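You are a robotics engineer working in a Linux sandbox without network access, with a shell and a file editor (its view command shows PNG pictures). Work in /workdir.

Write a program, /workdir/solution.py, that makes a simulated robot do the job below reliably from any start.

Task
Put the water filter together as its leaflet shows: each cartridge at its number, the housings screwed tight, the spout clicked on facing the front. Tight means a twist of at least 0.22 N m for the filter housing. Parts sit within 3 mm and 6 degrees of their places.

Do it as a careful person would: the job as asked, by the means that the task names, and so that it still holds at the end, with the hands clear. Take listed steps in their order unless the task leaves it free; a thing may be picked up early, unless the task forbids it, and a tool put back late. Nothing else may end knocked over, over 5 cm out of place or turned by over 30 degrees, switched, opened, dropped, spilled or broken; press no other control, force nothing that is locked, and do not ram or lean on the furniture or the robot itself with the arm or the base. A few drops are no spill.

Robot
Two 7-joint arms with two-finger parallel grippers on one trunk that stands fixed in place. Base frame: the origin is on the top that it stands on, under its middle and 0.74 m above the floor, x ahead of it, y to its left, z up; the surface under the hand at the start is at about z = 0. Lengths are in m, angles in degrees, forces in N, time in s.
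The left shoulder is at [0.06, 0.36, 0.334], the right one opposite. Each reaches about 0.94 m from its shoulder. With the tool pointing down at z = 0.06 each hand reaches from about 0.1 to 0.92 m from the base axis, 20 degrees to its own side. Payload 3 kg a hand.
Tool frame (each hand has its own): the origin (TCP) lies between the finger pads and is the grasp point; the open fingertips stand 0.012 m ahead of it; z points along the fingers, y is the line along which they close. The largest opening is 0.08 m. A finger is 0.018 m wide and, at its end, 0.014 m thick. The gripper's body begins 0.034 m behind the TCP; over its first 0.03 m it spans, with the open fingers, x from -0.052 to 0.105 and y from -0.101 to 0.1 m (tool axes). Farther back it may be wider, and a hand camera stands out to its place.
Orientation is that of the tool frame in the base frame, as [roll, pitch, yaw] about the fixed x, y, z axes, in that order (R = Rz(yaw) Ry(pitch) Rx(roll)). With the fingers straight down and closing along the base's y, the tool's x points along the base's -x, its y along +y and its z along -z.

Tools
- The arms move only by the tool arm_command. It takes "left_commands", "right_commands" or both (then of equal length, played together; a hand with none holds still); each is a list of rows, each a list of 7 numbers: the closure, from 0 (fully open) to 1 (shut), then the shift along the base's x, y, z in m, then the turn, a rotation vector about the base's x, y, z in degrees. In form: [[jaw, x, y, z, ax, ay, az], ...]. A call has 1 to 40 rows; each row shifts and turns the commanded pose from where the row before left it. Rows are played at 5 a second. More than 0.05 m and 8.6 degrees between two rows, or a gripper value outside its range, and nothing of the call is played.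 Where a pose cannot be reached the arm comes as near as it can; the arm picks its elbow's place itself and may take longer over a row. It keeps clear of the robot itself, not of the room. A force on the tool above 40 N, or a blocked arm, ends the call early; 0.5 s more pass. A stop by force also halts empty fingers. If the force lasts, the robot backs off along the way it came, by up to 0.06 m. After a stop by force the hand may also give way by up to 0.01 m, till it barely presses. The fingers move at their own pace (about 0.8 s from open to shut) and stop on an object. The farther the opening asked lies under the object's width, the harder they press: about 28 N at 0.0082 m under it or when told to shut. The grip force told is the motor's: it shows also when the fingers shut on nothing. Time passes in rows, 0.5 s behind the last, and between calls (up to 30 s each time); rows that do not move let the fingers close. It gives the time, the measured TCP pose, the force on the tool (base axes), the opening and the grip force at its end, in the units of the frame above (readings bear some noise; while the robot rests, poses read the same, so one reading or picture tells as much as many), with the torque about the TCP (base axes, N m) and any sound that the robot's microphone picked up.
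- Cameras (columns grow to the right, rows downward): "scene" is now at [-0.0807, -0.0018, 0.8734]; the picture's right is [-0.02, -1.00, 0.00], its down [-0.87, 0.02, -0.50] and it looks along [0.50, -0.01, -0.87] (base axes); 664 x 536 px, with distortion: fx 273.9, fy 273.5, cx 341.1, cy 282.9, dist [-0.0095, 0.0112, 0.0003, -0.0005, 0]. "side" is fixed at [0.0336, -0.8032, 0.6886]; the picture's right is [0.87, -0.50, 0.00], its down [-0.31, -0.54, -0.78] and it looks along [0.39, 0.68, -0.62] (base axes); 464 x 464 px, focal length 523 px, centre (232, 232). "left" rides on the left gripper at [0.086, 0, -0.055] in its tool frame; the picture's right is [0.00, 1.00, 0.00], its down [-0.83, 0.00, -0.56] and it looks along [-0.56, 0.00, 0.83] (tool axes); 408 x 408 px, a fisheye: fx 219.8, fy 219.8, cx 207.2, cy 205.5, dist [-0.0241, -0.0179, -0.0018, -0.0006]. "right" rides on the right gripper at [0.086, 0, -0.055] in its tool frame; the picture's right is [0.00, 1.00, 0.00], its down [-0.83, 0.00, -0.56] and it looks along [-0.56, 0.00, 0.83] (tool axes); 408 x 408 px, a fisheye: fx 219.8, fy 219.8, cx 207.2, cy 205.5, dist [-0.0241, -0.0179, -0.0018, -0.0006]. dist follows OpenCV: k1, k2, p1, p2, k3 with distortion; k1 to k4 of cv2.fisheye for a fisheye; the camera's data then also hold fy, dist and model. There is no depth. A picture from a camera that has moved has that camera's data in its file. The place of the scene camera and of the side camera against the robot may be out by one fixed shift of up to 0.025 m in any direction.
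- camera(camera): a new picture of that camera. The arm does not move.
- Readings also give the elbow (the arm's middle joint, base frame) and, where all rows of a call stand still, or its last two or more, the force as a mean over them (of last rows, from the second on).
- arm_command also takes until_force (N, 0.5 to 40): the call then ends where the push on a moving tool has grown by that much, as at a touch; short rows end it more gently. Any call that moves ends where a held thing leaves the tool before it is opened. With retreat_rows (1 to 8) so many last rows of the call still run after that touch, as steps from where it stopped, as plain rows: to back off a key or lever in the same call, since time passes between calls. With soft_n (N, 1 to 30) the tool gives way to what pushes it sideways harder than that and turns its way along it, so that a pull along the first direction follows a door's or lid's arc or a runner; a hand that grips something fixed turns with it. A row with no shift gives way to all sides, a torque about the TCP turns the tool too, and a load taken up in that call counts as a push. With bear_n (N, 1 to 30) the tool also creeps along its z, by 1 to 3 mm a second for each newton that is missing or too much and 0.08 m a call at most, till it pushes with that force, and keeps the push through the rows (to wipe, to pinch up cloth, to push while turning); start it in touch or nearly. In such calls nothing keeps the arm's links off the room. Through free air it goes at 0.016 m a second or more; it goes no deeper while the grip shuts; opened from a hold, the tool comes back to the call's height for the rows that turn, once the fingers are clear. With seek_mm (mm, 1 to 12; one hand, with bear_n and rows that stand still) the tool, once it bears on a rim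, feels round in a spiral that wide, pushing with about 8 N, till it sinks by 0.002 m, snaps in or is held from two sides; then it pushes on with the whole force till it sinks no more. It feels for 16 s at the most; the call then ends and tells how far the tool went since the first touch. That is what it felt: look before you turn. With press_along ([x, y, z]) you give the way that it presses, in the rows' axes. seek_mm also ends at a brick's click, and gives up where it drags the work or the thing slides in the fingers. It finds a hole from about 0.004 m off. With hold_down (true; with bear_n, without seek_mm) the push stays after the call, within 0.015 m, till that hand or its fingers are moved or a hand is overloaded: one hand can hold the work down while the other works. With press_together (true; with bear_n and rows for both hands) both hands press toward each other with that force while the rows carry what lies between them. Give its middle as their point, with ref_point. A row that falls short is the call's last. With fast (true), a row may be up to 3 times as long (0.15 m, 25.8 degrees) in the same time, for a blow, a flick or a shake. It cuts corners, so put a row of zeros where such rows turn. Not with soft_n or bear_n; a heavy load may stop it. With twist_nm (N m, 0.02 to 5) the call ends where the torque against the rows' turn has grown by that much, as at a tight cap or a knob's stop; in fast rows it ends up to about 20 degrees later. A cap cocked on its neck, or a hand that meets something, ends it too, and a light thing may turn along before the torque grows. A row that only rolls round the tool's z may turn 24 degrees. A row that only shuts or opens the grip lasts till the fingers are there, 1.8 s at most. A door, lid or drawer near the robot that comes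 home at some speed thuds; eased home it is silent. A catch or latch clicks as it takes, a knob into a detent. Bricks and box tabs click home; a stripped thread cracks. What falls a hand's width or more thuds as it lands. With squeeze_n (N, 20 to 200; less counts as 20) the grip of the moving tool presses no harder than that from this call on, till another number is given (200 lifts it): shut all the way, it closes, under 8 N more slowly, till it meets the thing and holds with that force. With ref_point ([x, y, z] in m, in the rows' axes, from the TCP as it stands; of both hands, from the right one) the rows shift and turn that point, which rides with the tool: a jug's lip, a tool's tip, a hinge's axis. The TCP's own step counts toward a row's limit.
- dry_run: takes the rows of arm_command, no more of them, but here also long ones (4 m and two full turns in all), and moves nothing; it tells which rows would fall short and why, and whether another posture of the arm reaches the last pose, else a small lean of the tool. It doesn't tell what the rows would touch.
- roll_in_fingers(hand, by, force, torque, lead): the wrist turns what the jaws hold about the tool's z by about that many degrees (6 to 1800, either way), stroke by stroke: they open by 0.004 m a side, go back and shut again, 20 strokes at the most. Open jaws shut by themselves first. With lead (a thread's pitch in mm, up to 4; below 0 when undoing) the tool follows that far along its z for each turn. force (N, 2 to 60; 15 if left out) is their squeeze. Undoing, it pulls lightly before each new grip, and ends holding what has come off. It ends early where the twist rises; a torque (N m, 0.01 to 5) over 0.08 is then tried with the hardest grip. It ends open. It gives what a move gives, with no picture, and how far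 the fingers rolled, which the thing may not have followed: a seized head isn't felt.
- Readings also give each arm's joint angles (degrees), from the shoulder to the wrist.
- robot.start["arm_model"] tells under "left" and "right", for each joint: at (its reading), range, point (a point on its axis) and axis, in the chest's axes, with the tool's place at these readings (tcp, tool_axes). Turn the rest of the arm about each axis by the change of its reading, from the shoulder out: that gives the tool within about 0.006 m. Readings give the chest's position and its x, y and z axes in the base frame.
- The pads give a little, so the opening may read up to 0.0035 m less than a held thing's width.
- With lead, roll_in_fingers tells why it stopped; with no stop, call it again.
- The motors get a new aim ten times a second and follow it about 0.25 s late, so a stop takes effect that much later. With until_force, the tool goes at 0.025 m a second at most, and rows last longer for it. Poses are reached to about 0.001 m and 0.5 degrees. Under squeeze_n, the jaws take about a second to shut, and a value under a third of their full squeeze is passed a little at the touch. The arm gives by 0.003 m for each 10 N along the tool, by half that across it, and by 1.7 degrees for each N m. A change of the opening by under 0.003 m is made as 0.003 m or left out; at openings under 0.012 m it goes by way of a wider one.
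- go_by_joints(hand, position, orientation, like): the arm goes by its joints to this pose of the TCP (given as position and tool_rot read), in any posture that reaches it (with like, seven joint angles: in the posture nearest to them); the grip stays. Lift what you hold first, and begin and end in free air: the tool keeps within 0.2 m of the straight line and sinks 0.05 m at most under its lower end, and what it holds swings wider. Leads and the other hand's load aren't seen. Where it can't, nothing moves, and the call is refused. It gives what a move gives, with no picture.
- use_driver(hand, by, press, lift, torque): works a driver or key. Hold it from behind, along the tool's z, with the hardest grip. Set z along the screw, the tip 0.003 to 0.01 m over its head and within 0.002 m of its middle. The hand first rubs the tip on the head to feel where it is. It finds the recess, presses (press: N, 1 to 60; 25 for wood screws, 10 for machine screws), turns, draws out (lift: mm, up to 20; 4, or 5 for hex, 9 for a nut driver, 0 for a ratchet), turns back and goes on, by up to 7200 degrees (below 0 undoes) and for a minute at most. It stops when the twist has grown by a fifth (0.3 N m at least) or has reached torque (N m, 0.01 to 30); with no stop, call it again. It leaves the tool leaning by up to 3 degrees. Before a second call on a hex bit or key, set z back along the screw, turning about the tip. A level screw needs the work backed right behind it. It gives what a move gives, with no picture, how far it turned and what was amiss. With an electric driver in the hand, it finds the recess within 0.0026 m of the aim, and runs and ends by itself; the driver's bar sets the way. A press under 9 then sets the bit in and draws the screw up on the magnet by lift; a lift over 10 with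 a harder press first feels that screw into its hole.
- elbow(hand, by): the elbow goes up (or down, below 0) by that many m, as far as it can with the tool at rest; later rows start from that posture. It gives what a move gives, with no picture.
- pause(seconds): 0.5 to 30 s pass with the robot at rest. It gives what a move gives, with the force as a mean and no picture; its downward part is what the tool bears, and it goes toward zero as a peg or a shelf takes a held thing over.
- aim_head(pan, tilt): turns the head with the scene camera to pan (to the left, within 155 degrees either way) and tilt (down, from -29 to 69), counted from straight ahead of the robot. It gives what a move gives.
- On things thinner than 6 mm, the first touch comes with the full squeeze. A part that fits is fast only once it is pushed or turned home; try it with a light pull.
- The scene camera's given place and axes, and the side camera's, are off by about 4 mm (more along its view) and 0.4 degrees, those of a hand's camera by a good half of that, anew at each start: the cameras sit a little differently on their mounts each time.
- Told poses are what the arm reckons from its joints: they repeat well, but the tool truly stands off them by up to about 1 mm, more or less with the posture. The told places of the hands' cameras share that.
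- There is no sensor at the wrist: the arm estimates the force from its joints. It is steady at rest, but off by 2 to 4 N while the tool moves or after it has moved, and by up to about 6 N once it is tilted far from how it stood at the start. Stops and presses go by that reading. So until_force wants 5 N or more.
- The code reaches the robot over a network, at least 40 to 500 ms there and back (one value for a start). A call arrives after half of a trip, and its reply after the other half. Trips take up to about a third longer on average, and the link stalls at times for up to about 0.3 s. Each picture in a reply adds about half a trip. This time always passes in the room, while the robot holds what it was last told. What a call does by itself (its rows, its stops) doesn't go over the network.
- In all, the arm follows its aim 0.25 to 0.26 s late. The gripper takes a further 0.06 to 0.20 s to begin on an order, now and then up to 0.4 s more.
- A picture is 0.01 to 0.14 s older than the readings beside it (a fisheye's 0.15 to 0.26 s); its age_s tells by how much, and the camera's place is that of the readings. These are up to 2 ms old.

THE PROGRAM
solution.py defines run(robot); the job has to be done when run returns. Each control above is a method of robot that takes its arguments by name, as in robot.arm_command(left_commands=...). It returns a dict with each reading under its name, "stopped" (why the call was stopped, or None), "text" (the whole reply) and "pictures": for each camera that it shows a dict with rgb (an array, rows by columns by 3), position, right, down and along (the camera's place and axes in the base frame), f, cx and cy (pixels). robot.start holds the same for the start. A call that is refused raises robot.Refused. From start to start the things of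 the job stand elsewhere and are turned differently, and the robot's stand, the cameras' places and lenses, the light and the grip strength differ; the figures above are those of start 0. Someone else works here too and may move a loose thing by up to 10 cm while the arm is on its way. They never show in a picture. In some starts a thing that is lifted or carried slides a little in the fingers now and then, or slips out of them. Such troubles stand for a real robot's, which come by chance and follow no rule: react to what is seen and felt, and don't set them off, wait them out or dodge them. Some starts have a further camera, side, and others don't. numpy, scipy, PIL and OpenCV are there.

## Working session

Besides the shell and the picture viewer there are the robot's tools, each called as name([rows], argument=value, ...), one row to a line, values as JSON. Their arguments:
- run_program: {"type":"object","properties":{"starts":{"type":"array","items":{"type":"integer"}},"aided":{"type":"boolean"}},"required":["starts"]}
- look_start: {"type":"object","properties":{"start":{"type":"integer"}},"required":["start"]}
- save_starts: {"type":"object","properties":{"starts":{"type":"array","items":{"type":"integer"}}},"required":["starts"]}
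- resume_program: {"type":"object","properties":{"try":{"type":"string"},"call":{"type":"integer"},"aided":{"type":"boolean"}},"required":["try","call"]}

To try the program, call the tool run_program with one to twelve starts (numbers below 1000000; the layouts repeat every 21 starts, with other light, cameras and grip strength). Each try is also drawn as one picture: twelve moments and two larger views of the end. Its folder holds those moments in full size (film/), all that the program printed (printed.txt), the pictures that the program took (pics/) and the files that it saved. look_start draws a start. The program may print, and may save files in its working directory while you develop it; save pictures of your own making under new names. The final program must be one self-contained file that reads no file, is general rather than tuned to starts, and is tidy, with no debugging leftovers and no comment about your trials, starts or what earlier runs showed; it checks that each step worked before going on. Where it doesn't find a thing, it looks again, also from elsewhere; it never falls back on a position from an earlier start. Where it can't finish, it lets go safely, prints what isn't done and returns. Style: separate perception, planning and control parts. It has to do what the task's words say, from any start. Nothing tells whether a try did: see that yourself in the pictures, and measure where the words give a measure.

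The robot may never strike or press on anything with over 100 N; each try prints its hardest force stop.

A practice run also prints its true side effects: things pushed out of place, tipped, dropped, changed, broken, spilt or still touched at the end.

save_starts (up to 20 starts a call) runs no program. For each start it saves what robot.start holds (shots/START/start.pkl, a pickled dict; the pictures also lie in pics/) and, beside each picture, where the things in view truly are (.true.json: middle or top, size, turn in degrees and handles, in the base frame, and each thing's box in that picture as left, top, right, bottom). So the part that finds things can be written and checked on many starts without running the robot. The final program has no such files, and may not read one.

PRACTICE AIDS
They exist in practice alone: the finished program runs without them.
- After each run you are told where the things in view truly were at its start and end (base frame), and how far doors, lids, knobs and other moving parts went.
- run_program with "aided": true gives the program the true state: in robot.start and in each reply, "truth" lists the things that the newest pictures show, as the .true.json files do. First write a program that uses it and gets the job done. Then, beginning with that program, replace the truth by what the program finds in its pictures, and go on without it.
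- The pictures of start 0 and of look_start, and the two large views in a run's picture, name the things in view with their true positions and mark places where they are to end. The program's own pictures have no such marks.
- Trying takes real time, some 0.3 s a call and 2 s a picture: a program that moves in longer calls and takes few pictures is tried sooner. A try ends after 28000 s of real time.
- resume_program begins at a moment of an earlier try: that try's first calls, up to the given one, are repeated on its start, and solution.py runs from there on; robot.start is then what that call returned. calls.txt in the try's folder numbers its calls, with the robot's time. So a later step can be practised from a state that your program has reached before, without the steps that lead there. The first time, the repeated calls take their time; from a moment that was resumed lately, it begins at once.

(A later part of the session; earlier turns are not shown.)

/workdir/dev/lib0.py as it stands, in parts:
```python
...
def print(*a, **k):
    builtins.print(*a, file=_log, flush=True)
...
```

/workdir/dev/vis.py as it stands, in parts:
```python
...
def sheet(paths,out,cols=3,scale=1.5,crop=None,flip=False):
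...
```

```bash
cd /workdir && cat src/b_things.py src/c_robot.py
```

```text
# ======================================================================================
# Models of the things
# ======================================================================================

# Weights of red, green and blue under which a surface is brighter than what lies around it.
TONES = {"red": (1, -1, 0), "orange": (1, 0, -1), "wood": (1, 0, -1), "green": (-0.5, 1, -0.5), "blue": (-1, 0, 1),
         "white": (0.33, 0.33, 0.33), "black": (-0.33, -0.33, -0.33), "steel": (0, 0, 0)}
OUTLINE = np.dtype([("point", float, 3), ("tangent", float, 3), ("radius", float), ("side", float),
                    ("tone", float, 3), ("silhouette", bool)])


def outline(points, tangents, colour, radius=0.0, sides=(1, -1), silhouette=True):
    """Samples of a curve, thickened by a radius, whose borders show as edges in a picture."""
    samples = np.zeros((len(sides), len(points)), OUTLINE)
    samples["point"], samples["tangent"], samples["radius"] = points, unit(np.asarray(tangents, float)), radius
    samples["side"], samples["tone"], samples["silhouette"] = np.array(sides)[:, None], TONES[colour], silhouette
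    return samples.ravel()


def rim(radius, z, colour, rounding=0.0, at=(0.0, 0.0), count=32, **options):
    spokes = ring_of(count)
    return outline(spokes * (radius - rounding) + (*at, z), np.cross(Z, spokes), colour, rounding, **options)


def flanks(radius, bottom, top, colour, at=(0.0, 0.0)):
    count = max(2, round((top - bottom) / 0.005))
    return outline(np.linspace((*at, bottom), (*at, top), count), Z, colour, radius)


def border(corners, colour, spacing=0.005, closed=True, inset=0.003):
    """The straight edges of a flat patch whose corners run anticlockwise as seen by the camera."""
    corners, edges = np.array(corners, float), []
    for start, end in zip(corners, np.roll(corners, -1, 0) if closed else corners[1:]):
        along, count = unit(end - start), max(2, round(np.linalg.norm(end - start) / spacing))
        points = np.linspace(start + inset * along, end - inset * along, count)
        edges.append(outline(points, along, colour, sides=(1,), silhouette=False))
    return np.concatenate(edges)


def rectangle(x, y, z, depth, width):
    return [(x + a * depth / 2, y + b * width / 2, z) for a, b in ((-1, -1), (1, -1), (1, 1), (-1, 1))]


def filling(radius, bottom, top, levels, at=(0.0, 0.0)):
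    """Points inside an upright cylinder."""
    spokes = np.vstack([ring_of(6), np.zeros(3)]) * radius
    return np.vstack([spokes + (*at, z) for z in np.linspace(bottom, top, levels)])


def grid(xs, ys, z):
    return np.array([(x, y, z) for x in xs for y in ys])


class Kind:
    """What things of one sort have in common. The frame's origin is the middle of the foot, z points up."""

    def __init__(self, name, radius, height, solids, edges, colours, bounds=None, symmetric=True, raised=None):
        self.name, self.radius, self.height, self.symmetric = name, radius, height, symmetric
        self.solids, self.raised = solids, raised or solids
        self.edges, self.colours = np.concatenate(edges), colours
        self.bounds = Block(*(bounds or ((-radius, -radius, 0), (radius, radius, height))))
        self.middle = np.array([0, 0, height / 2])


class Thing:
    def __init__(self, kind, pose):
        self.kind, self.pose = kind, pose

    @property
    def middle(self):
        return carry(self.pose, self.kind.middle)

    @property
    def lean(self):
        return angle_between(self.pose[:3, 2], Z)

    def distance(self, points):
        local = carry(inverse(self.pose), points)
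        distance = self.kind.bounds.distance(local)
        near = distance < 0.06
        if near.any():
            distance[near] = nearest_surface(self.kind.solids, local[near])
        return distance


DECK = 0.038
NECK_RADIUS, NECK_TOP, PEG_TOP = 0.0203, 0.054, 0.060
NECKS = [(0.0, 0.09), (0.0, 0.0), (0.0, -0.09)]
NIPPLE = (0.0, -0.156)
BODY_MIDDLE = -0.0215
LABEL_X = -0.042
RING_RADIUS, RING_WALL = 0.0235, 0.0025
REST_TOP = 0.018
LEAFLET_AXES = turn(Y, 27)[:3, :3]
SPOUT_TUBE = np.array([(-0.011, 0, 0.051), (-0.03, 0, 0.055), (-0.043, 0, 0.058), (-0.054, 0, 0.055),
                       (-0.058, 0, 0.049), (-0.06, 0, 0.04)])


def base_kind():
    """Its origin lies under the middle neck; the labels face -x."""
    necks = [Drum(NECK_RADIUS, DECK, NECK_TOP, at) for at in NECKS]
    raised = [Drum(NECK_RADIUS, DECK, NECK_TOP, at, bore=0.018) for at in NECKS]
    raised += [Drum(0.005, DECK, PEG_TOP, at) for at in NECKS] + [Drum(0.005, DECK, 0.052, NIPPLE)]
    low, high = (-0.055, BODY_MIDDLE - 0.16, 0), (0.055, BODY_MIDDLE + 0.16, DECK)
    inlet = Block((-0.008, high[1], 0.01), (0.008, high[1] + 0.014, 0.028))
    edges = [border(rectangle(0, BODY_MIDDLE, DECK, 0.11, 0.32), "white", 0.012, inset=0.01),
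             border(rectangle(LABEL_X, NECKS[1][1], DECK, 0.018, 0.04), "green", 0.003),
             border(rectangle(LABEL_X, NECKS[2][1], DECK, 0.018, 0.04), "black", 0.003)]
    edges += [rim(NECK_RADIUS, z, "black", at=at) for at in NECKS for z in (DECK, NECK_TOP)]
    colours = [("white", grid((0.045,), np.linspace(-0.17, 0.13, 11), DECK), 1),
               ("white", grid((-0.04, 0), (-0.172, -0.13, -0.045, 0.045, 0.128), DECK), 1),
               ("green", grid((LABEL_X,), NECKS[1][1] + np.array([-0.012, 0.012]), DECK), 0.5),
               ("white", grid((LABEL_X,), NECKS[2][1] + np.array([-0.013, 0.013]), DECK), -0.5),
               ("white", grid((-0.085, 0.085), np.linspace(-0.17, 0.13, 7), 0.02), -0.5)]
    return Kind("base", 0.19, PEG_TOP, [Block(low, high), inlet] + raised, edges, colours,
                bounds=(low, (0.055, high[1] + 0.014, PEG_TOP)), symmetric=False, raised=necks)


def leaflet_kind():
    """Its origin is the middle of its lower edge; the printed face looks along -x."""
    def on_face(across, up):
        return grid((0,), across, 0) + up * LEAFLET_AXES[:, 2]

    solids = [Block((0, -0.21, 0), (0.012, 0.21, 0.297), LEAFLET_AXES), Block((0.12, -0.21, 0), (0.195, 0.21, 0.25))]
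    corners = np.vstack([on_face((0.21,), 0.12), on_face((0.21, -0.21), 0), on_face((-0.21,), 0.12)])
    across = np.linspace(-0.195, 0.195, 9)
    colours = [("white", np.vstack([on_face(across, up) for up in (0.01, 0.04, 0.08)]), 1),
               ("white", grid((-0.02,), across, 0), -0.6), ("white", grid((0.0, 0.02), (-0.235, 0.235), 0), -0.4)]
    return Kind("leaflet", 0.22, 0.265, solids, [border(corners, "white", 0.015, closed=False, inset=0.01)], colours,
                bounds=((0, -0.21, 0), (0.195, 0.21, 0.265)), symmetric=False)


def rest_kind():
    solids = [Block((-0.105, -0.011, 0), (0.105, 0.011, REST_TOP))]
    solids += [Block((x - 0.008, -0.035, 0), (x + 0.008, 0.035, 0.008)) for x in (-0.095, 0.095)]
    colours = [("wood", grid(np.linspace(-0.1, 0.1, 17), (-0.005, 0.005), REST_TOP), 1),
               ("wood", grid((-0.095, 0.095), (-0.028, 0.028), 0.006), 0.3)]
    return Kind("rest", 0.11, REST_TOP, solids, [border(rectangle(0, 0, REST_TOP, 0.21, 0.022), "wood", 0.01)], colours,
                bounds=((-0.105, -0.035, 0), (0.105, 0.035, REST_TOP)), symmetric=False)


def ring_kind():
    outer = RING_RADIUS + RING_WALL
    return Kind("ring", outer, 2 * RING_WALL, [Drum(outer, 0, 2 * RING_WALL, bore=RING_RADIUS - RING_WALL)],
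                [rim(outer, RING_WALL, "red", RING_WALL, silhouette=False)],
                [("red", ring_of(24) * RING_RADIUS + RING_WALL * Z, 1)])


def cartridge_kind(number, colour):
    radius, height = 0.0168, 0.095
    edges = [flanks(radius, 0.004, height - 0.004, colour), rim(radius, 0, colour), rim(radius, height, colour)]
    return Kind(f"cartridge {number}", radius, height, [Drum(radius, 0, height)], edges,
                [(colour, filling(0.012, 0.006, height - 0.006, 6), 1)])


def cap_kind():
    radius, height = 0.0197, 0.014
    edges = [flanks(radius, 0.003, height - 0.003, "orange"), rim(radius, 0, "orange"), rim(radius, height, "orange")]
    return Kind("cap", radius, height, [Drum(radius, 0, height)], edges, [("orange", filling(0.016, 0.003, 0.011, 2), 1)])


def housing_kind():
    radius, height = 0.026, 0.104
    solids = [Drum(radius, 0, 0.012), Drum(0.0235, 0, height), Drum(radius, 0.074, 0.1)]
    edges = [rim(radius, 0, "blue"), flanks(radius, 0.002, 0.01, "blue"), flanks(radius, 0.077, 0.097, "blue"),
             rim(radius, 0.1, "blue"), rim(0.022, height, "blue")]
    colours = [("blue", filling(0.02, 0.08, 0.098, 3), 1), ("blue", ring_of(10) * 0.0235 + 0.006 * Z, 0.5),
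               ("glass", filling(0.016, 0.025, 0.06, 3), 0.5)]
    return Kind("housing", radius, height, solids, edges, colours)


def spout_kind():
    """Its tube points along -x."""
    solids = [Drum(0.015, 0, 0.017), Drum(0.011, 0, 0.063)]
    solids += [Rod(start, end, 0.00375) for start, end in zip(SPOUT_TUBE, SPOUT_TUBE[1:])]
    tube = np.vstack([np.linspace(start, end, 3, endpoint=False) for start, end in zip(SPOUT_TUBE, SPOUT_TUBE[1:])])
    edges = [rim(0.015, 0, "steel", count=20), flanks(0.015, 0.002, 0.014, "steel"), flanks(0.011, 0.023, 0.058, "steel"),
             rim(0.011, 0.06, "steel", 0.003, count=20), outline(tube, np.gradient(tube, axis=0), "steel", 0.00375)]
    colours = [("steel", np.vstack([filling(0.011, 0.004, 0.012, 2), filling(0.007, 0.025, 0.058, 3)]), 1),
               ("steel", tube[2:], 1)]
    return Kind("spout", 0.015, 0.063, solids, edges, colours,
                bounds=((-0.064, -0.015, 0), (0.015, 0.015, 0.063)), symmetric=False)


BASE, LEAFLET, REST, RING, CAP, HOUSING, SPOUT = (
    base_kind(), leaflet_kind(), rest_kind(), ring_kind(), cap_kind(), housing_kind(), spout_kind())
CARTRIDGES = [cartridge_kind(number + 1, colour) for number, colour in enumerate(("white", "green", "black"))]


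# ======================================================================================
# Model of the robot
# ======================================================================================

def row_of_balls(start, end, radius, count):
    return np.c_[np.linspace(start, end, count), np.full(count, radius)]


HAND_BALLS = np.vstack(
    [row_of_balls((x, -0.09, -0.045), (x, 0.09, -0.045), 0.012, 11) for x in (-0.011, 0.011)]
    + [row_of_balls((0, -0.076, -0.075), (0, 0.076, -0.075), 0.029, 7),
       row_of_balls((0, -0.06, -0.125), (0, 0.06, -0.125), 0.028, 2),
       row_of_balls((0.04, 0, -0.088), (0.075, 0, -0.075), 0.014, 3),
       row_of_balls((0.095, 0, -0.061), (0.095, 0, -0.061), 0.02, 1)]
    + [row_of_balls((-0.041, y, -0.054), (-0.041, y, -0.074), 0.013, 2) for y in (-0.008, 0.008)])
COARSE_HAND = np.vstack([row_of_balls((0, -0.076, -0.06), (0, 0.076, -0.06), 0.028, 5),
                         row_of_balls((0, -0.07, -0.105), (0, 0.07, -0.105), 0.03, 2),
                         [(-0.036, 0, -0.062, 0.022), (0.055, 0, -0.083, 0.018), (0.095, 0, -0.061, 0.02)]])
FINGER_BALLS = np.array([(x, y, z, 0.005) for x in (-0.0045, 0.0045)
                         for y, z in ((0.005, 0.007), (0.009, 0.007), (0.005, -0.002), (0.013, -0.003),
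                                      (0.005, -0.012), (0.017, -0.012), (0.021, -0.022))])
PEDESTAL = np.vstack([ring_of(12) * 0.073, ring_of(12) * 0.06 + 0.14 * Z, grid((-0.15,), (-0.05, 0.05), 0.09)]
                     + [grid((x,), (-y, y), z) for x, y in ((0.008, 0.094), (-0.008, 0.095), (-0.15, 0.07))
                        for z in (0, 0.014)])
POST = [Drum(0.05, 0, 0.06), Block((-0.11, -0.028, 0.06), (0.075, 0.028, 0.115)),
        Rod((0, 0, 0.1), (-0.1, 0, 0.85), 0.018), Rod((-0.1, 0, 0.8), (-0.1, 0, 0.9), 0.09)]


def finger_balls(gap):
    one = FINGER_BALLS + (0, gap / 2, 0, 0)
    return np.vstack([one, one * (1, -1, 1, 1)])


class Arm:
    """Kinematics of one arm, and its body as a set of balls."""

    def __init__(self, hand, start):
        model = start["arm_model"][hand]
        chest = frame(start["chest position"], np.transpose(start["chest axes"]))
        self.axis = unit(np.array(model["axis"]) @ chest[:3, :3].T)
        self.point = carry(chest, np.array(model["point"]))
        self.at = np.array(model["at"])
        self.low, self.high = np.transpose(model["range"])
        self.tool = chest @ frame(model["tcp"], Rotation.from_matrix(np.transpose(model["tool_axes"])).as_matrix())
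        self.skew = np.cross(np.eye(3), self.axis[:, None])
        self.shoulder = self.point[1]
        self.pedestal = Hull(PEDESTAL + self.shoulder * (1, 1, 0))
        self.link_of_ball, self.balls = self._body()

    def _body(self):
        shoulder, elbow, wrist, side = self.point[1], self.point[3], self.point[4], self.axis
        upper = unit(self.point[2] - shoulder)
        fore = side[4] * np.sign(side[4] @ (wrist - elbow))
        tcp, along = self.tool[:3, 3], self.tool[:3, 2]
        body = [(0, shoulder - 0.075 * side[1], 0.056), (0, shoulder - 0.03 * side[1], 0.06),
                (0, shoulder - 0.06 * Z - 0.04 * side[1], 0.058), (0, shoulder - 0.12 * Z, 0.06),
                (0, shoulder - 0.17 * Z, 0.06),
                (1, shoulder + 0.03 * side[1], 0.058), (1, shoulder + 0.075 * side[1], 0.056),
                (1, shoulder + 0.06 * upper + 0.04 * side[1], 0.058), (1, shoulder + 0.12 * upper, 0.058),
                (1, shoulder + 0.17 * upper, 0.058),
                (2, shoulder + 0.22 * upper, 0.06), (2, shoulder + 0.26 * upper, 0.055),
                (2, elbow + 0.02 * side[3], 0.055), (2, elbow + 0.06 * side[3], 0.053),
                (3, elbow - 0.02 * side[3], 0.055), (3, elbow - 0.06 * side[3], 0.053),
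                (3, wrist - 0.33 * fore, 0.055), (3, wrist - 0.28 * fore, 0.057),
                (4, wrist - 0.22 * fore, 0.056), (4, wrist - 0.18 * fore + 0.04 * side[5], 0.046),
                (4, wrist - 0.125 * fore + 0.068 * side[5], 0.042), (4, wrist - 0.065 * fore + 0.078 * side[5], 0.044),
                (4, wrist + 0.03 * side[5], 0.052), (4, wrist + 0.08 * side[5], 0.05),
                (5, wrist - 0.008 * side[5], 0.052), (5, tcp - 0.245 * along, 0.047), (5, tcp - 0.2 * along, 0.047),
                (6, tcp - 0.165 * along, 0.046), (6, tcp - 0.135 * along, 0.046)]
        return np.array([b[0] for b in body]), np.array([[*b[1], b[2]] for b in body])

    def links(self, joints):
        angle = np.radians(np.atleast_2d(joints) - self.at)[..., None, None]
        rotation = np.eye(3) + np.sin(angle) * self.skew + (1 - np.cos(angle)) * (self.skew @ self.skew)
        links = np.zeros(rotation.shape[:2] + (4, 4))
        links[..., :3, :3], links[..., 3, 3] = rotation, 1
        links[..., :3, 3] = self.point - (rotation @ self.point[..., None])[..., 0]
        for joint in range(1, 7):
            links[:, joint] = links[:, joint - 1] @ links[:, joint]
        return links

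    def tool_poses(self, joints):
        return self.links(joints)[:, 6] @ self.tool

    def placed_balls(self, joints, tool_balls):
        """Middles (postures x balls x 3) and radii of the arm's balls, followed by those that ride on the tool."""
        links = self.links(joints)
        placed = [carry(links[:, link], self.balls[self.link_of_ball == link, :3]) for link in range(7)]
        placed.append(carry(links[:, 6] @ self.tool, tool_balls[:, :3]))
        return np.concatenate(placed, axis=1), np.r_[self.balls[:, 3], tool_balls[:, 3]]

    def solve(self, goals, joints, rounds=30, margin=5.0):
        """Postures that reach the goals by the least joint motion from the given ones, and which of them do."""
        solutions = np.array(np.atleast_2d(joints), float)
        goals = np.broadcast_to(goals, (len(solutions), 4, 4))
        low, high = self.low + margin, self.high - margin
        open_cases, misses = np.arange(len(solutions)), np.zeros(len(solutions))
        for _ in range(rounds):
            joints = solutions[open_cases]
            links = self.links(joints)
            tool = links[:, 6] @ self.tool
            twist = rotation_vectors(goals[open_cases, :3, :3] @ tool[:, :3, :3].transpose(0, 2, 1))
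            error = np.c_[goals[open_cases, :3, 3] - tool[:, :3, 3], 0.3 * twist]
            misses[open_cases] = size = np.linalg.norm(error, axis=1)
            axes = (links[..., :3, :3] @ self.axis[..., None])[..., 0]
            points = (links[..., :3, :3] @ self.point[..., None])[..., 0] + links[..., :3, 3]
            jacobian = np.concatenate([np.cross(axes, tool[:, None, :3, 3] - points), 0.3 * axes], -1)
            pull = (jacobian @ error[..., None])[..., 0]
            jacobian *= ~((joints <= low) & (pull < 0) | (joints >= high) & (pull > 0))[..., None]
            normal = jacobian.transpose(0, 2, 1) @ jacobian + (1e-5 + 0.05 * size ** 2)[:, None, None] * np.eye(6)
            change = np.degrees(jacobian @ np.linalg.solve(normal, error[..., None]))[..., 0]
            change *= np.minimum(1, 25 / (np.abs(change).max(1, keepdims=True) + 1e-9))
            solutions[open_cases] = np.clip(joints + change, low, high)
            open_cases = open_cases[size > 3e-4]
            if not len(open_cases):
                break
        return solutions, misses < 1e-3
```

```bash
cd /workdir && cat src/e_planning.py
```

```text
# ======================================================================================
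# Planning
# ======================================================================================

CLUTTER_TOP = 0.115
LIFT = 0.125
PAD_TIP, PAD_HALF_WIDTH = 0.012, 0.009
SPINS = [turn(Z, yaw) for yaw in range(0, 360, 15)]
JOINT_WEIGHTS = np.array([1.0, 1.0, 1.0, 1.0, 0.8, 0.6, 0.35])
READY = np.array([10.0, -20.0, 0.0, 125.0, 0.0, 75.0, -45.0])


class Grip:
    """A way to hold a part: the tool's pose in the part's frame, the opening beforehand, and a cost."""

    def __init__(self, tool, opening, width, cost):
        self.tool, self.opening, self.width, self.cost = tool, opening, width, cost


def grip_across(height, yaw, tilt, width, depth=0.003, spare=0.011, cost=0.0):
    """The pads meet the part's axis at that height, `depth` ahead of the TCP."""
    return Grip(shift(0, 0, height) @ pointing_down(yaw, tilt) @ shift(0, 0, -depth), width + 2 * spare, width, cost)


def pad_drop(tilt, depth):
    """How far the lowest corner of a tilted pad lies under the point of contact."""
    return (PAD_TIP - depth) * np.cos(np.radians(tilt)) + PAD_HALF_WIDTH * abs(np.sin(np.radians(tilt)))


def upright_grips(kind):
    """Grips on a standing part; those of a round part may be spun about its axis."""
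    tilts = (0, 15, -15, 28, -28, 38, -38, 48, -48)
    if kind is RING:
        depth = PAD_TIP - RING_WALL + 0.0005
        return [Grip(shift(0, side * RING_RADIUS, 0.0005 + pad_drop(tilt, depth))
                     @ pointing_down(0, tilt) @ shift(np.sign(tilt) * 0.005, 0, -depth), 0.014, 2 * RING_WALL, 5 * abs(tilt))
                for tilt in (0, 12, -12, 24, -24, 36, -36) for side in (1, -1)]
    if kind is CAP:
        return [grip_across(0.0025 + pad_drop(tilt, 0.0065), 0, tilt, 2 * kind.radius, 0.0065, 0.009, 3 * abs(tilt))
                for tilt in tilts]
    if kind is SPOUT:
        return [grip_across(height, yaw, tilt, 0.022, spare=0.008, cost=abs(tilt))
                for height, tilt in ((0.047, 0), (0.033, 30), (0.033, -30), (0.033, 45), (0.033, -45))
                for yaw in range(0, 360, 15)]
    return [grip_across(kind.height - 0.016, 0, tilt, 2 * kind.radius, cost=3 * abs(tilt)) for tilt in tilts]


def lying_grips(part):
    """Grips with a level closing line on a part that lies on its side, which still serve once it is stood up."""
    kind = part.kind
    yaw = heading(part.pose[2, :2])
    height = 0.03 if kind is SPOUT else kind.height - 0.018
    width = 0.022 if kind is SPOUT else 2 * kind.radius
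    return [grip_across(height, yaw + 90 + 90 * side, side * tilt, width, spare=0.008, cost=3 * abs(tilt - 45))
            for tilt in (45, 35, 55) for side in (1, -1)]


def load_balls(kind, in_tool):
    """Balls that cover a held part, in the tool's frame."""
    if kind is RING:
        balls = np.c_[ring_of(10) * RING_RADIUS + RING_WALL * Z, np.full(10, 0.005)]
    else:
        radius = 0.45 * kind.radius
        levels = np.linspace(min(radius, kind.height / 2), max(kind.height - radius, kind.height / 2),
                             int(kind.height / 0.02) + 1)
        balls = np.vstack([np.c_[ring_of(6) * (kind.radius - radius) + z * Z, np.full(6, radius)] for z in levels])
    if kind is SPOUT:
        balls = np.vstack([balls, np.c_[SPOUT_TUBE, np.full(len(SPOUT_TUBE), 0.006)]])
    return np.c_[carry(in_tool, balls[:, :3]), balls[:, 3]]


class Reach:
    """A tool pose at work with the straight ways in and out, and once planned the posture to start from."""

    def __init__(self, grip, tool, way_in, way_out, cost):
        self.grip, self.tool, self.way_in, self.way_out, self.cost = grip, tool, way_in, way_out, cost
        self.hand = self.joints = self.leaving = None

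    @property
    def hover(self):
        return shift(self.way_in) @ self.tool


def back_way(tool, rise):
    """The way back along the fingers that rises by so much."""
    return tool[:3, 2] * rise / tool[2, 2]


def pick_reaches(part, grips, rise=LIFT):
    spins = SPINS if part.kind.symmetric and part.lean < 45 else SPINS[:1]
    tools = [(grip, part.pose @ spin @ grip.tool) for grip, spin in itertools.product(grips, spins)]
    return [Reach(grip, tool, back_way(tool, rise), back_way(tool, rise), grip.cost)
            for grip, tool in tools if tool[2, 2] < -0.5]


def place_reaches(grip, targets, height):
    """Ways to set the held part straight down at one of the target poses, from that height above it."""
    tools = [target @ grip.tool for target in targets]
    return [Reach(grip, tool, height * Z, back_way(tool, max(0.05, LIFT + PAD_TIP - tool[2, 3])), 0.0)
            for tool in tools if tool[2, 2] < -0.5]


class Workspace:
    """What one arm has to keep clear of while the other stands still, and the ways through it."""

    def __init__(self, hand, arms, postures, things, caution=1.0):
        other = HANDS[hand == "left"]
        self.hand, self.arm, self.now, self.things, self.caution = hand, arms[hand], postures[hand], things, caution
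        self.pedestals = [self.arm.pedestal, arms[other].pedestal]
        middles, self.other_radii = arms[other].placed_balls(postures[other], COARSE_HAND)
        self.other_middles = middles[0]
        self.random = np.random.default_rng(0)

    def room_gap(self, middles, radii):
        """The least distance from the things for each set of balls."""
        gaps = np.full(middles.shape[:2], 0.06)
        low = middles[..., 2] - radii < 0.33
        if low.any() and self.things:
            distances = np.min([thing.distance(middles[low]) for thing in self.things], axis=0)
            gaps[low] = distances - np.broadcast_to(radii, low.shape)[low]
        return gaps.min(1)

    def robot_slack(self, middles, radii):
        """By how much each posture keeps the distances that the robot wants from itself."""
        def between(first, second, second_radii):
            squares = length(first)[..., None] ** 2 + length(second)[..., None, :] ** 2 \
                - 2 * first @ np.swapaxes(second, -1, -2)
            return (np.sqrt(np.maximum(squares, 0)) - second_radii).min(-1)

        links = len(self.arm.balls)
        outer, hand = slice(21, None), slice(links, None)
        slack = [nearest_surface(self.pedestals, middles[:, 10:]) - radii[10:] - 0.043 * self.caution,
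                 nearest_surface(POST, middles[:, 10:]) - radii[10:] - 0.015,
                 between(middles[:, 10:], self.other_middles, self.other_radii) - radii[10:] - 0.085 * self.caution,
                 between(middles[:, outer], middles[:, :10], radii[:10]) - radii[outer] - 0.005,
                 between(middles[:, hand], middles[:, :21], radii[:21]) - radii[hand] - 0.025 * self.caution,
                 middles[:, 5:25, 2] - radii[5:25] - 0.06,
                 0.8 - np.abs(middles[:, 10:, 1]) - radii[10:]]
        return np.concatenate(slack, axis=1).min(1)

    def travel_slack(self, joints, tool_balls):
        middles, radii = self.arm.placed_balls(joints, np.vstack([COARSE_HAND, tool_balls]))
        height = (middles[:, 5:, 2] - radii[5:]).min(1) - CLUTTER_TOP
        return np.c_[self.robot_slack(middles, radii), self.room_gap(middles, radii) - 0.02, height]

    def straight(self, start, goal, tool_balls, least):
        joints = np.linspace(start, goal, int(np.abs(goal - start).max() / 2) + 2)
        return all((self.travel_slack(part, tool_balls) >= least).all() for part in (joints[::5], joints))

    def route(self, goal, tool_balls):
        """Postures to pass through, by straight moves of the joints, from the present one to the goal."""
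        least = np.minimum(0, self.travel_slack([self.now, goal], tool_balls).min(0) - 0.003)

        def leg(start, end):
            if self.straight(start, end, tool_balls, least):
                return [end]
            spread = np.linspace(4, 35, 150)[:, None] / JOINT_WEIGHTS
            vias = start + self.random.uniform(0.15, 0.85, (150, 1)) * (end - start) + spread * self.random.normal(size=(150, 7))
            vias = np.clip(vias, self.arm.low + 8, self.arm.high - 8)
            vias = vias[self.travel_slack(vias, tool_balls).min(1) > 0.005]
            for via in sorted(vias, key=lambda via: effort(start, via) + effort(via, end))[:25]:
                if self.straight(start, via, tool_balls, least) and self.straight(via, end, tool_balls, least):
                    return [via, end]
            return None

        direct = leg(self.now, goal)
        if direct:
            return direct
        for middle in (READY, (READY + goal) / 2, (READY + self.now) / 2):
            first, second = leg(self.now, middle), leg(middle, goal)
            if first and second:
                return first + second
        return None

    def hand_gaps(self, reaches):
        """The least distance of the open hand from everything, on its way out of each reach."""
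        shares = np.array([0, 0.08, 0.16, 0.3, 0.5, 0.75, 1])[:, None, None]
        middles = []
        for reach in reaches:
            balls = np.vstack([HAND_BALLS, finger_balls(reach.grip.opening)])
            middles.append(carry(reach.tool, balls[:, :3]) + shares * reach.way_out)
        middles, radii = np.concatenate(middles), balls[:, 3]
        table = (middles[..., 2] - radii)[:, :len(HAND_BALLS)].min(1) - 0.004
        return np.minimum(self.room_gap(middles, radii), table).reshape(len(reaches), -1).min(1)

    def follow(self, joints, tools, ways, balls):
        """Postures at the ends of straight ways from the tool poses, and the least slack on each."""
        slack, links = np.full(len(joints), np.inf), len(self.arm.balls)
        for share in (0, 0.2, 0.45, 0.7, 1):
            goals = tools.copy()
            goals[:, :3, 3] += share * ways
            joints, reached = self.arm.solve(goals, joints, rounds=8, margin=-9)
            middles, radii = self.arm.placed_balls(joints, balls)
            limits = np.minimum(joints - self.arm.low, self.arm.high - joints).min(1)
            slack = np.min([slack, self.robot_slack(middles, radii), (limits - 3) * 0.003, np.where(reached, 1, -1),
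                            self.room_gap(middles[:, :links], radii[:links]) - 0.015], axis=0)
        return joints, slack

    def workable(self, reaches, guesses=5, least_gap=0.002):
        """The cheapest of the reaches that the arm can make, each with its posture, best first."""
        gaps = self.hand_gaps(reaches) if reaches else np.zeros(0)
        clear = np.flatnonzero(gaps >= least_gap)
        if not len(clear):
            return []
        index = np.repeat(clear, guesses + 2)
        starts = self.random.uniform(self.arm.low, self.arm.high, (len(clear), guesses + 2, 7))
        starts[:, :, 1:4] = (0, 0, 130) + 0.6 * (starts[:, :, 1:4] - (0, 0, 90))
        starts[:, 0], starts[:, 1, :6] = self.now, READY[:6]
        tools, ways_in, ways_out, costs = (np.array([getattr(reaches[i], name) for i in index])
                                           for name in ("tool", "way_in", "way_out", "cost"))
        halfway = tools.copy()
        halfway[:, :3, 3] += ways_in / 2
        joints, reached = self.arm.solve(halfway, starts.reshape(-1, 7))
        costs = costs + effort(self.now, joints) + 0.5 * effort(READY, joints) + 5000 * np.maximum(0, 0.012 - gaps[index])
        order = [k for k in np.argsort(costs) if reached[k]]
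        balls, options = np.vstack([COARSE_HAND, finger_balls(reaches[0].grip.opening)[::2]]), []
        while order and len(options) < 12:
            batch, order = order[:60], order[60:]
            entry, slack_in = self.follow(joints[batch], tools[batch], ways_in[batch], balls)
            leaving, slack_out = self.follow(joints[batch], tools[batch], ways_out[batch], balls)
            for k, slack, first, last in zip(batch, np.minimum(slack_in, slack_out), entry, leaving):
                if slack > 0:
                    option = copy.copy(reaches[index[k]])
                    option.hand, option.joints, option.leaving = self.hand, first, last
                    option.cost = costs[k] + 2000 * max(0, 0.02 - slack)
                    options.append(option)
        return sorted(options, key=lambda option: option.cost)


def effort(start, end):
    return length((end - start) * JOINT_WEIGHTS)
```

```bash
cd /workdir && cat dev/lib0.py dev/truthlib.py dev/offline.py dev/e11.py dev/vis.py last.sh; ls runs/015_start10 runs/015_start10/film; cat runs/015_start10/calls.txt | head -50
```

```text
import numpy as np, pickle, time, builtins
from scipy.spatial.transform import Rotation as Rot
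DOWN = np.diag([-1.0, 1.0, -1.0])
_log = open('log.txt', 'w')
def print(*a, **k):
    builtins.print(*a, file=_log, flush=True)
def rz(a): return Rot.from_euler('z', a, degrees=True).as_matrix()
def ry(a): return Rot.from_euler('y', a, degrees=True).as_matrix()
def rx(a): return Rot.from_euler('x', a, degrees=True).as_matrix()
def down(yaw=0.0, pitch=0.0): return rz(yaw) @ ry(pitch) @ DOWN
def J(w): return 1 - w / 0.08
def extra(rep):
    return {k: v for k, v in rep.items() if not k.startswith(('stop', 'left_', 'right_', 'chest', 'head', 'left j', 'right j')) and k not in ('text', 'truth', 'pictures', 'time_s', 'arm_model') and v is not None}
class Bot:
    def __init__(s, robot):
        s.r = robot; s.last = robot.start; s.truth = robot.start.get('truth')
        s.jaw = {h: max(0, 1 - s.last[h + '_finger_gap'] / 0.08) for h in ('left', 'right')}
        s.aim = {h: s.pose(h) for h in ('left', 'right')}
    def take(s, rep, show=False):
        s.last = rep
        if rep.get('truth'): s.truth = rep['truth']
        if show: print(rep['text'])
        elif extra(rep) or rep['stopped']: print('  >>', rep['stopped'] or '', extra(rep))
        return rep
    def pose(s, h):
        return np.array(s.last[h + '_position']), Rot.from_euler('xyz', s.last[h + '_tool_rot'], degrees=True).as_matrix()
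    def sync(s, h): s.aim[h] = s.pose(h)
    def st(s, h, tag=''):
        r = s.last
        print(tag, h[0], r[h + '_position'], r[h + '_tool_rot'], 'F', r[h + '_ft_force'], 'M', r[h + '_moment'], 'gap', r[h + '_finger_gap'], r[h + '_grip_force'], 't', r['time_s'])
    def cmd(s, h, rows, show=False, **k):
        rows = [[float(v) for v in r] for r in rows]
        s.jaw[h] = rows[-1][0]
        rep = s.take(s.r.arm_command(**{h + '_commands': rows}, **k), show)
        p, R = s.aim[h]
        for r in rows: p = p + r[1:4]; R = Rot.from_rotvec(r[4:7], degrees=True).as_matrix() @ R
        s.aim[h] = (p, R)
        if rep['stopped'] or 'bear_n' in k or 'soft_n' in k: s.sync(h)
        return rep
    def move(s, h, p=None, R=None, jaw=None, step=0.04, turn=8.0, show=False, fine=0, quiet=False, **k):
        if np.linalg.norm(s.aim[h][0] - s.pose(h)[0]) > 0.0015 and np.linalg.norm(s.last[h + '_ft_force']) < 4: s.sync(h)
        p0, R0 = s.aim[h]
        p = p0 if p is None else np.array(p, float); R = R0 if R is None else R
        d = p - p0; w = Rot.from_matrix(R @ R0.T).as_rotvec(degrees=True)
        n = int(max(1, np.ceil(np.linalg.norm(d) / step), np.ceil(np.linalg.norm(w) / turn)))
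        rows = [[s.jaw[h] if jaw is None else jaw, *(d / n), *(w / n)]] * n
        for i in range(0, len(rows), 40):
            rep = s.cmd(h, rows[i:i + 40], show, **k)
            if rep['stopped']: break
        for i in range(fine):
            p1, R1 = s.pose(h)
            e = p - p1; w = Rot.from_matrix(R @ R1.T).as_rotvec(degrees=True)
            if np.linalg.norm(e) < 0.0005: break
            rep = s.cmd(h, [[s.jaw[h], *(e * 0.7), *(w * 0.5)]])
        if not quiet: s.st(h)
        return rep
    def rel(s, h, d, **k): return s.move(h, s.aim[h][0] + d, **k)
    def grip(s, h, jaw, show=False, **k):
        rep = s.cmd(h, [[jaw, 0, 0, 0, 0, 0, 0]], show, **k); s.st(h, 'grip')
        return rep
    def cam(s, c, show=False):
        rep = s.r.camera(camera=c)
        if rep.get('truth'): s.truth = rep['truth']
        return rep['pictures'][c]
    def T(s, name, near=None):
        t = [x for x in s.truth if name in x['name']]
        if near is not None: t = sorted(t, key=lambda x: np.linalg.norm(np.array(x['centre'])[:len(near)] - near))[:1]
        return t
    def show(s, name, near=None):
        print('   truth', [(x['name'][:9], x['centre'], x['yaw'], x['tilt'], x['foot_top_z']) for x in s.T(name, near)])
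def true_things(items):
    out=[]
    for t in items:
        n=t['name']; c=np.array(t['centre'],float); yaw=t['yaw']; tilt=t['tilt']
        if 'base' in n: th=Thing(BASE,shift(c[0],c[1],0)@turn(Z,yaw+90)@shift(0,-0.007-BODY_MIDDLE,0))
        elif 'leaflet' in n: th=Thing(LEAFLET,shift(c[0],c[1],0)@turn(Z,yaw+90)@shift(-0.0965,0,0))
        elif 'rest' in n: th=Thing(REST,shift(c[0],c[1],0)@turn(Z,yaw+90))
        elif 'spout' in n:
            if tilt<45: th=Thing(SPOUT,shift(c)@turn(Z,yaw+90)@shift(0.0245,0,-0.0315))
            else: th=Thing(SPOUT,shift(c)@turn(Z,yaw+LYING_SPOUT[0])@turn(X,LYING_SPOUT[1]*tilt)@shift(0.0245,0,-0.0315))
        else:
            k={'sealing':RING,'sediment':CARTRIDGES[0],'carbon':CARTRIDGES[1],'block':CARTRIDGES[2],'end':CAP,'filter':HOUSING}[n.split()[0]]
            th=Thing(k,shift(c)@(turn(Z,yaw+LYING_TURN)@turn(X,tilt) if tilt>45 else np.eye(4))@shift(0,0,-k.height/2))
        th.item=t; out.append(th)
    return out
LYING_TURN=90; LYING_SPOUT=(60,1)
import pickle,sys,time,glob,os
sys.path.insert(0,'/workdir'); sys.path.insert(0,'/workdir/dev')
from util_truth import truth
for f in sorted(glob.glob('/workdir/src/[a-z]_*.py')): exec(compile(open(f).read(),f,'exec'))
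exec(open('/workdir/dev/truthlib.py').read())
np.set_printoptions(precision=3,suppress=True,linewidth=170)
def run(robot):
    b = Bot(robot); L = 'left'; R = 'right'
    A = {h: Arm(h, robot.start) for h in (L, R)}
    def Q(h): return np.array(b.last[h + '_joint angles'])
    def go(h, q):
        T = A[h].tool_poses(q)[0]
        try:
            b.take(robot.go_by_joints(hand=h, position=T[:3, 3].tolist(), orientation=Rot.from_matrix(T[:3, :3]).as_euler('xyz', degrees=True).tolist(), like=[float(v) for v in q])); b.sync(h); return True
        except robot.Refused as e:
            print('refused', h, np.array(q).round(), e); return False
    things = true_things(robot.start['truth'])
    capx = min(t.middle[0] for t in things if t.kind is CAP)
    sub = {180: [(44, -223), (228, -319)], 224: [(107, -231), (175, -290)], 415: [(115, -242), (97, -42)], 235: [(161, -266), (193, -401)]}
    cases = sub[min(sub, key=lambda k: abs(k - capx * 1000))]
    def space(h, c): return Workspace(h, A, {k: Q(k) for k in (L, R)}, things, c)
    def travel(h, q):
        path = space(h, 0.5).route(q, finger_balls(0.058))
        if path is None: print('no route'); return False
        return all(go(h, v) for v in path)
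    out = []
    for h in (L, R): b.move(h, [*b.pose(h)[0][:2], 0.42], quiet=True); b.grip(h, J(0.054))
    park = {h: A[h].solve(shift(0.44, s * 0.52, 0.42) @ pointing_down(0, 22), READY)[0][0] for h, s in ((L, 1), (R, -1))}
    for h in (L, R): go(h, park[h])
    rng = np.random.default_rng(1)
    for h in (R, L):
        o = L if h == R else R
        for xy in cases:
            th = Thing(CAP, shift(xy[0] / 1e3, xy[1] / 1e3, 0))
            seen = []
            for c in (0.9, 0.7, 0.5):
                reaches = pick_reaches(th, upright_grips(CAP), 0.06)
                for r in reaches: r.grip.opening = 0.054
                for opt in space(h, c).workable(reaches, guesses=6):
                    if len(seen) >= 4 or any(np.abs(opt.joints - s).max() < 25 for s in seen): continue
                    seen.append(opt.joints)
                    if not travel(h, opt.joints): continue
                    print(h, xy, c, 'planned', opt.joints.round(), 'got', Q(h).round())
                    d = -opt.way_in
                    rows = [np.r_[d + unit(d) * 0.05, 0, 0, 0]] + [np.r_[unit(unit(d) + rng.normal(0, 0.4, 3)) * 0.14, 0, 0, 0] for _ in range(5)]
                    for k, row in enumerate(rows):
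                        for jaw in ((J(0.054), 0, 1) if k == 0 else (J(0.054),)):
                            t = robot.dry_run(**{h + '_commands': [[jaw] + row.tolist()]})['text']
                            out.append(dict(h=h, q=Q(h).tolist(), qo=Q(o).tolist(), row=row.tolist(), text=t))
                            if k == 0: print('    ', jaw, t[:130])
        travel(h, park[h])
    pickle.dump((out, {k: v for k, v in robot.start.items() if k != 'pictures'}), open('dry.pkl', 'wb'))
import json, numpy as np, cv2
from PIL import Image
def load(path):
    path=path.replace('.png','')
    c=json.load(open(path+'.json')); c={k:(np.array(v) if isinstance(v,list) else v) for k,v in c.items()}
    c['rgb']=np.array(Image.open(path+'.png').convert('RGB')); return c
def project(c,P):
    P=np.asarray(P,float); d=P-c['position']
    x,y,z=d@c['right'],d@c['down'],d@c['along']
    if c.get('model')=='fisheye':
        r=np.hypot(x,y)+1e-12; t=np.arctan2(r,z); k=c['dist']; t2=t*t
        td=t*(1+t2*(k[0]+t2*(k[1]+t2*(k[2]+t2*k[3]))))
        u,v=x/r*td,y/r*td
    else:
        u,v=x/z,y/z
        if 'dist' in c:
            k1,k2,p1,p2,k3=c['dist']; r2=u*u+v*v; g=1+r2*(k1+r2*(k2+r2*k3))
            u,v=u*g+2*p1*u*v+p2*(r2+2*u*u), v*g+p1*(r2+2*v*v)+2*p2*u*v
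    return np.stack([c['cx']+c['f']*u,c['cy']+c.get('fy',c['f'])*v],-1)
def plane(c,o,a,b,na,nb,res):
    i,j=np.meshgrid(np.arange(na)-na/2,np.arange(nb)-nb/2)
    P=np.asarray(o)+i[...,None]*res*np.asarray(a)+j[...,None]*res*np.asarray(b)
    uv=project(c,P).astype(np.float32)
    return cv2.remap(c['rgb'],uv[...,0],uv[...,1],cv2.INTER_CUBIC)
def sheet(paths,out,cols=3,scale=1.5,crop=None,flip=False):
    ims=[]
    for p in paths:
        im=np.array(Image.open(p).convert('RGB')) if isinstance(p,str) else p
        if crop: im=im[crop[1]:crop[3],crop[0]:crop[2]]
        if flip: im=im[::-1,::-1]
        im=cv2.resize(im,None,fx=scale,fy=scale,interpolation=cv2.INTER_CUBIC)
        if isinstance(p,str): cv2.putText(im,p.split('/')[-1][:-4],(4,14),0,0.5,(255,255,0),1)
        ims.append(im)
    h=max(i.shape[0] for i in ims); w=max(i.shape[1] for i in ims)
    rows=(len(ims)+cols-1)//cols
    W=np.zeros((h*rows,w*min(cols,len(ims)),3),np.uint8)
    for k,im in enumerate(ims): W[k//cols*h:k//cols*h+im.shape[0],k%cols*w:k%cols*w+im.shape[1]]=im
    Image.fromarray(W).save(out)
def ray(c,uv):
    uv=np.asarray(uv,float); u=(uv[...,0]-c['cx'])/c['f']; v=(uv[...,1]-c['cy'])/c.get('fy',c['f'])
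    if c.get('model')=='fisheye':
        td=np.hypot(u,v)+1e-12; t=td.copy(); k=c['dist']
        for _ in range(10):
            t2=t*t; t=td/(1+t2*(k[0]+t2*(k[1]+t2*(k[2]+t2*k[3]))))
        x,y,z=u/td*np.sin(t),v/td*np.sin(t),np.cos(t)
    else: x,y,z=u,v,np.ones_like(u)
    d=x[...,None]*c['right']+y[...,None]*c['down']+z[...,None]*c['along']
    return d/np.linalg.norm(d,axis=-1,keepdims=True)
def top(c,x,y,z,w,h,res,grid=0.01):
    im=plane(c,[x,y,z],[0,-1,0],[-1,0,0],int(w/res),int(h/res),res).copy()
    if grid:
        H,W=im.shape[:2]; ov=im.copy()
        for gy in np.arange(np.ceil((y-w/2)/grid),(y+w/2)/grid)*grid:
            i=int(round((y-gy)/res+W/2)); cv2.line(ov,(i,0),(i,H),(255,0,255),1); cv2.putText(im,'%d'%round(gy*1000),(i+2,10),0,0.35,(255,0,0),1)
        for gx in np.arange(np.ceil((x-h/2)/grid),(x+h/2)/grid)*grid:
            j=int(round((x-gx)/res+H/2)); cv2.line(ov,(0,j),(W,j),(255,0,255),1); cv2.putText(im,'%d'%round(gx*1000),(2,j-2),0,0.35,(255,0,0),1)
        im=cv2.addWeighted(im,0.75,ov,0.25,0)
    return im
def circ(x,y,z,r,n=72):
    a=np.linspace(0,2*np.pi,n+1); return np.c_[x+r*np.cos(a),y+r*np.sin(a),np.full(n+1,z)]
def overlay(c,curves,centre,half=60,scale=6,flip=True):
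    u,v=project(c,np.array(centre,float))
    M=np.array([[scale,0,-(u-half)*scale],[0,scale,-(v-half)*scale]])
    im=cv2.warpAffine(c['rgb'],M,(int(2*half*scale),)*2,flags=cv2.INTER_CUBIC)
    cols=[(255,0,0),(0,255,0),(0,128,255),(255,255,0),(255,0,255),(0,255,255)]
    for k,P in enumerate(curves):
        q=project(c,P)*scale+M[:,2]
        for p in q: cv2.circle(im,(int(round(p[0])),int(round(p[1]))),1,cols[k%6],-1)
    return im[::-1,::-1].copy() if flip else im
def gridded(c,o,a,b,wa,wb,res,grid=0.01):
    im=plane(c,o,a,b,int(wa/res),int(wb/res),res).copy(); H,W=im.shape[:2]; ov=im.copy()
    for g in np.arange(-int(wa/2/grid),int(wa/2/grid)+1)*grid:
        i=int(round(g/res+W/2)); cv2.line(ov,(i,0),(i,H),(255,0,255),1); cv2.putText(im,'%d'%round(g*1000),(i+2,10),0,0.35,(255,0,0),1)
    for g in np.arange(-int(wb/2/grid),int(wb/2/grid)+1)*grid:
        j=int(round(g/res+H/2)); cv2.line(ov,(0,j),(W,j),(255,0,255),1); cv2.putText(im,'%d'%round(g*1000),(2,j-2),0,0.35,(255,0,0),1)
    return cv2.addWeighted(im,0.8,ov,0.2,0)
ls -d /workdir/runs/*/ | sort | tail -${1:-1}
runs/015_start10:
calls.txt
dry.pkl
film
film.png
log.txt
pics
printed.txt
solution.py

runs/015_start10/film:
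00_0s.png
01_6s.png
02_13s.png
03_20s.png
04_26s.png
05_35s.png
06_35s.png
07_44s.png
08_52s.png
09_57s.png
10_63s.png
11_65s.png
1 1.2 s arm_command
2 2.2 s arm_command
3 3.4 s arm_command
4 4.4 s arm_command
5 5.7 s go_by_joints
6 8.3 s go_by_joints
7 13.2 s go_by_joints
8 14.6 s go_by_joints
9 16.6 s go_by_joints
10 16.6 s dry_run
11 16.7 s dry_run
12 16.9 s dry_run
13 17.0 s dry_run
14 17.0 s dry_run
15 17.1 s dry_run
16 17.2 s dry_run
17 17.3 s dry_run
18 19.8 s go_by_joints
19 21.5 s go_by_joints
20 21.5 s dry_run
21 21.6 s dry_run
22 21.7 s dry_run
23 21.8 s dry_run
24 21.8 s dry_run
25 21.9 s dry_run
26 22.0 s dry_run
27 22.1 s dry_run
28 23.7 s go_by_joints
29 23.8 s dry_run
30 23.9 s dry_run
31 24.1 s dry_run
32 24.2 s dry_run
33 24.3 s dry_run
34 24.4 s dry_run
35 24.4 s dry_run
36 24.5 s dry_run
37 26.3 s go_by_joints
38 27.9 s go_by_joints
39 28.0 s dry_run
40 28.0 s dry_run
41 28.1 s dry_run
42 28.2 s dry_run
43 28.3 s dry_run
44 28.4 s dry_run
45 28.4 s dry_run
46 28.5 s dry_run
47 30.5 s go_by_joints
48 30.6 s dry_run
49 30.7 s dry_run
50 30.8 s dry_run
```

View /workdir/runs/015_start10/film.png

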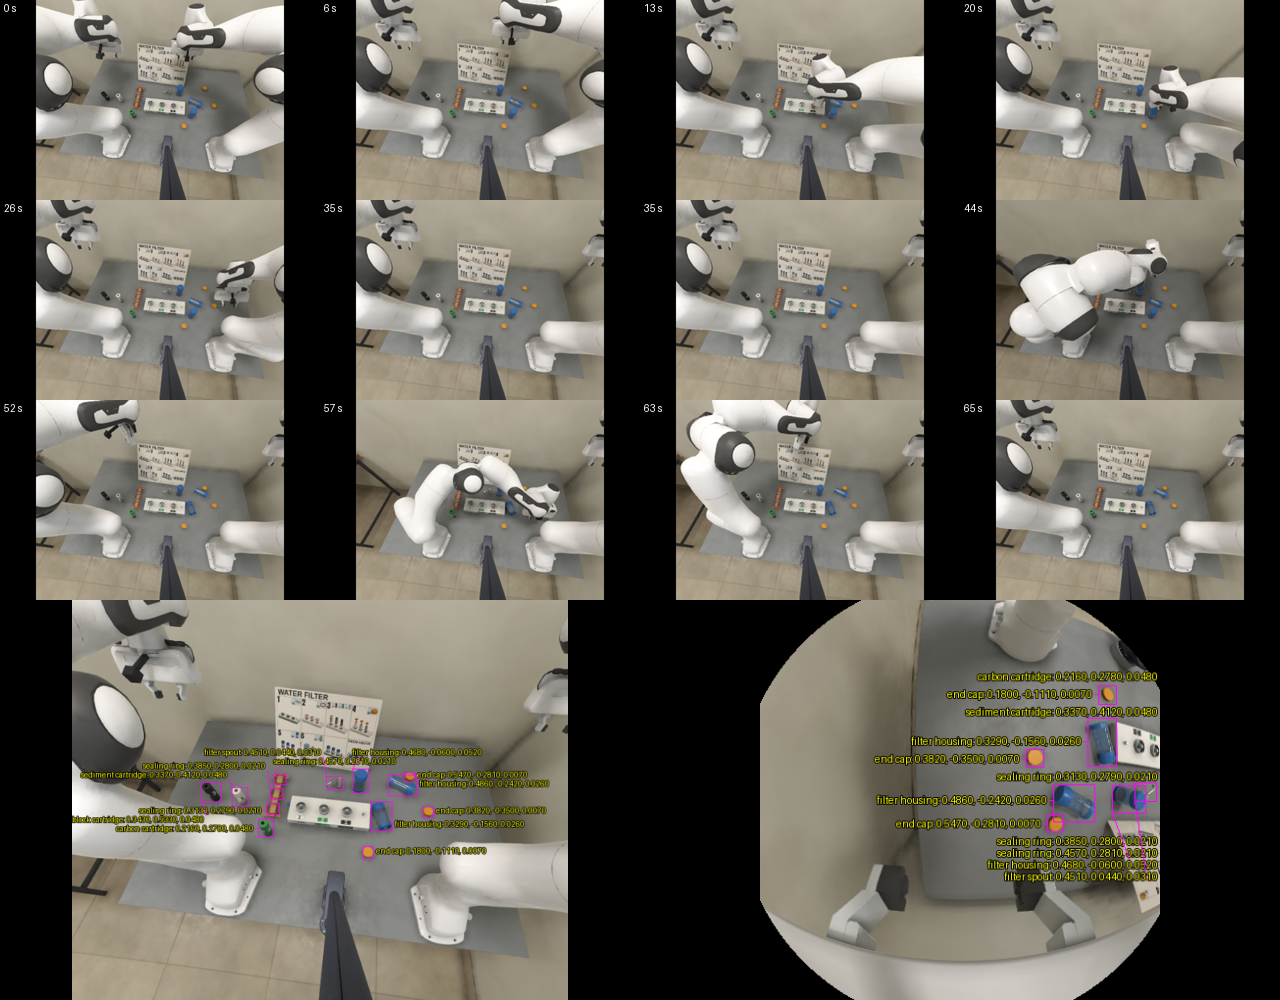

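```bash
cd /workdir && cut -c1-220 runs/015_start10/log.txt | grep -v "^     " ; cat runs/015_start10/printed.txt | cut -c1-600 | head -20; grep -n "go_by" runs/015_start10/calls.txt
```

```text
grip l [0.4865, 0.4258, 0.4195] [-180.0, 0.0, 180.0] F [-0.3, -0.4, -0.5] M [0.0, 0.02, -0.08] gap 0.0541 0.1 t 2.2
grip r [0.5561, -0.0577, 0.4206] [-179.9, 0.0, -179.9] F [0.1, 0.0, 0.2] M [0.05, 0.02, -0.08] gap 0.0541 0.1 t 4.4
right (44, -223) 0.5 planned [  2. -12.  90. 167.  26.  54. -10.] got [  2. -11.  89. 168.  23.  54.  -8.]
right (228, -319) 0.9 planned [-26.   4.  32. 162.   3.  53.   5.] got [-24.   4.  31. 162.   3.  53.   5.]
right (228, -319) 0.9 planned [  4.   3.   4. 162.   6.  53.   3.] got [  1.   4.   6. 162.   5.  53.   3.]
right (228, -319) 0.9 planned [-55.   7.  60. 162.  -2.  53.   9.] got [-52.   6.  58. 162.  -1.  53.   8.]
right (228, -319) 0.9 planned [-54. -36.  93. 168.  46.  54. -42.] got [-54. -37.  93. 168.  47.  55. -42.]
no route
no route
no route
left (44, -223) 0.5 planned [-83. -32. 160. 130. -73. -22.  53.] got [-80. -32. 157. 129. -74. -23.  55.]
left (228, -319) 0.9 planned [ 36.  55.  42.  93. -28.  43. -65.] got [ 37.  55.  42.  93. -28.  43. -65.]
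left (228, -319) 0.9 planned [ 42.  57.  39.  83. -22.  55. -98.] got [ 42.  57.  39.  83. -22.  55. -98.]
refused left [ 50.  46.  32.  91.  -8.  36. -85.] it found no way there; nothing moved
left (228, -319) 0.9 planned [  46.   63.   41.   70.  -28.   69. -125.] got [  46.   63.   41.   70.  -28.   69. -125.]
5:5 5.7 s go_by_joints
6:6 8.3 s go_by_joints
7:7 13.2 s go_by_joints
8:8 14.6 s go_by_joints
9:9 16.6 s go_by_joints
18:18 19.8 s go_by_joints
19:19 21.5 s go_by_joints
28:28 23.7 s go_by_joints
37:37 26.3 s go_by_joints
38:38 27.9 s go_by_joints
47:47 30.5 s go_by_joints
56:56 35.4 s go_by_joints
57:57 43.5 s go_by_joints
58:58 46.0 s go_by_joints
67:67 52.4 s go_by_joints
68:68 55.3 s go_by_joints
77:77 57.5 s go_by_joints
86:86 59.6 s go_by_joints
95:95 63.0 s go_by_joints
96:96 65.1 s go_by_joints
```

```bash
cd /workdir && python -c "
import sys; sys.path.insert(0,'dev')
from vis import *
import glob
sheet(sorted(glob.glob('runs/015_start10/film/*.png'))[2:8],'v/a.png',cols=3,scale=1.6,crop=(280,140,560,400))
from PIL import Image
print(Image.open('runs/015_start10/film/02_13s.png').size)
"
```

```text
(640, 400)
```

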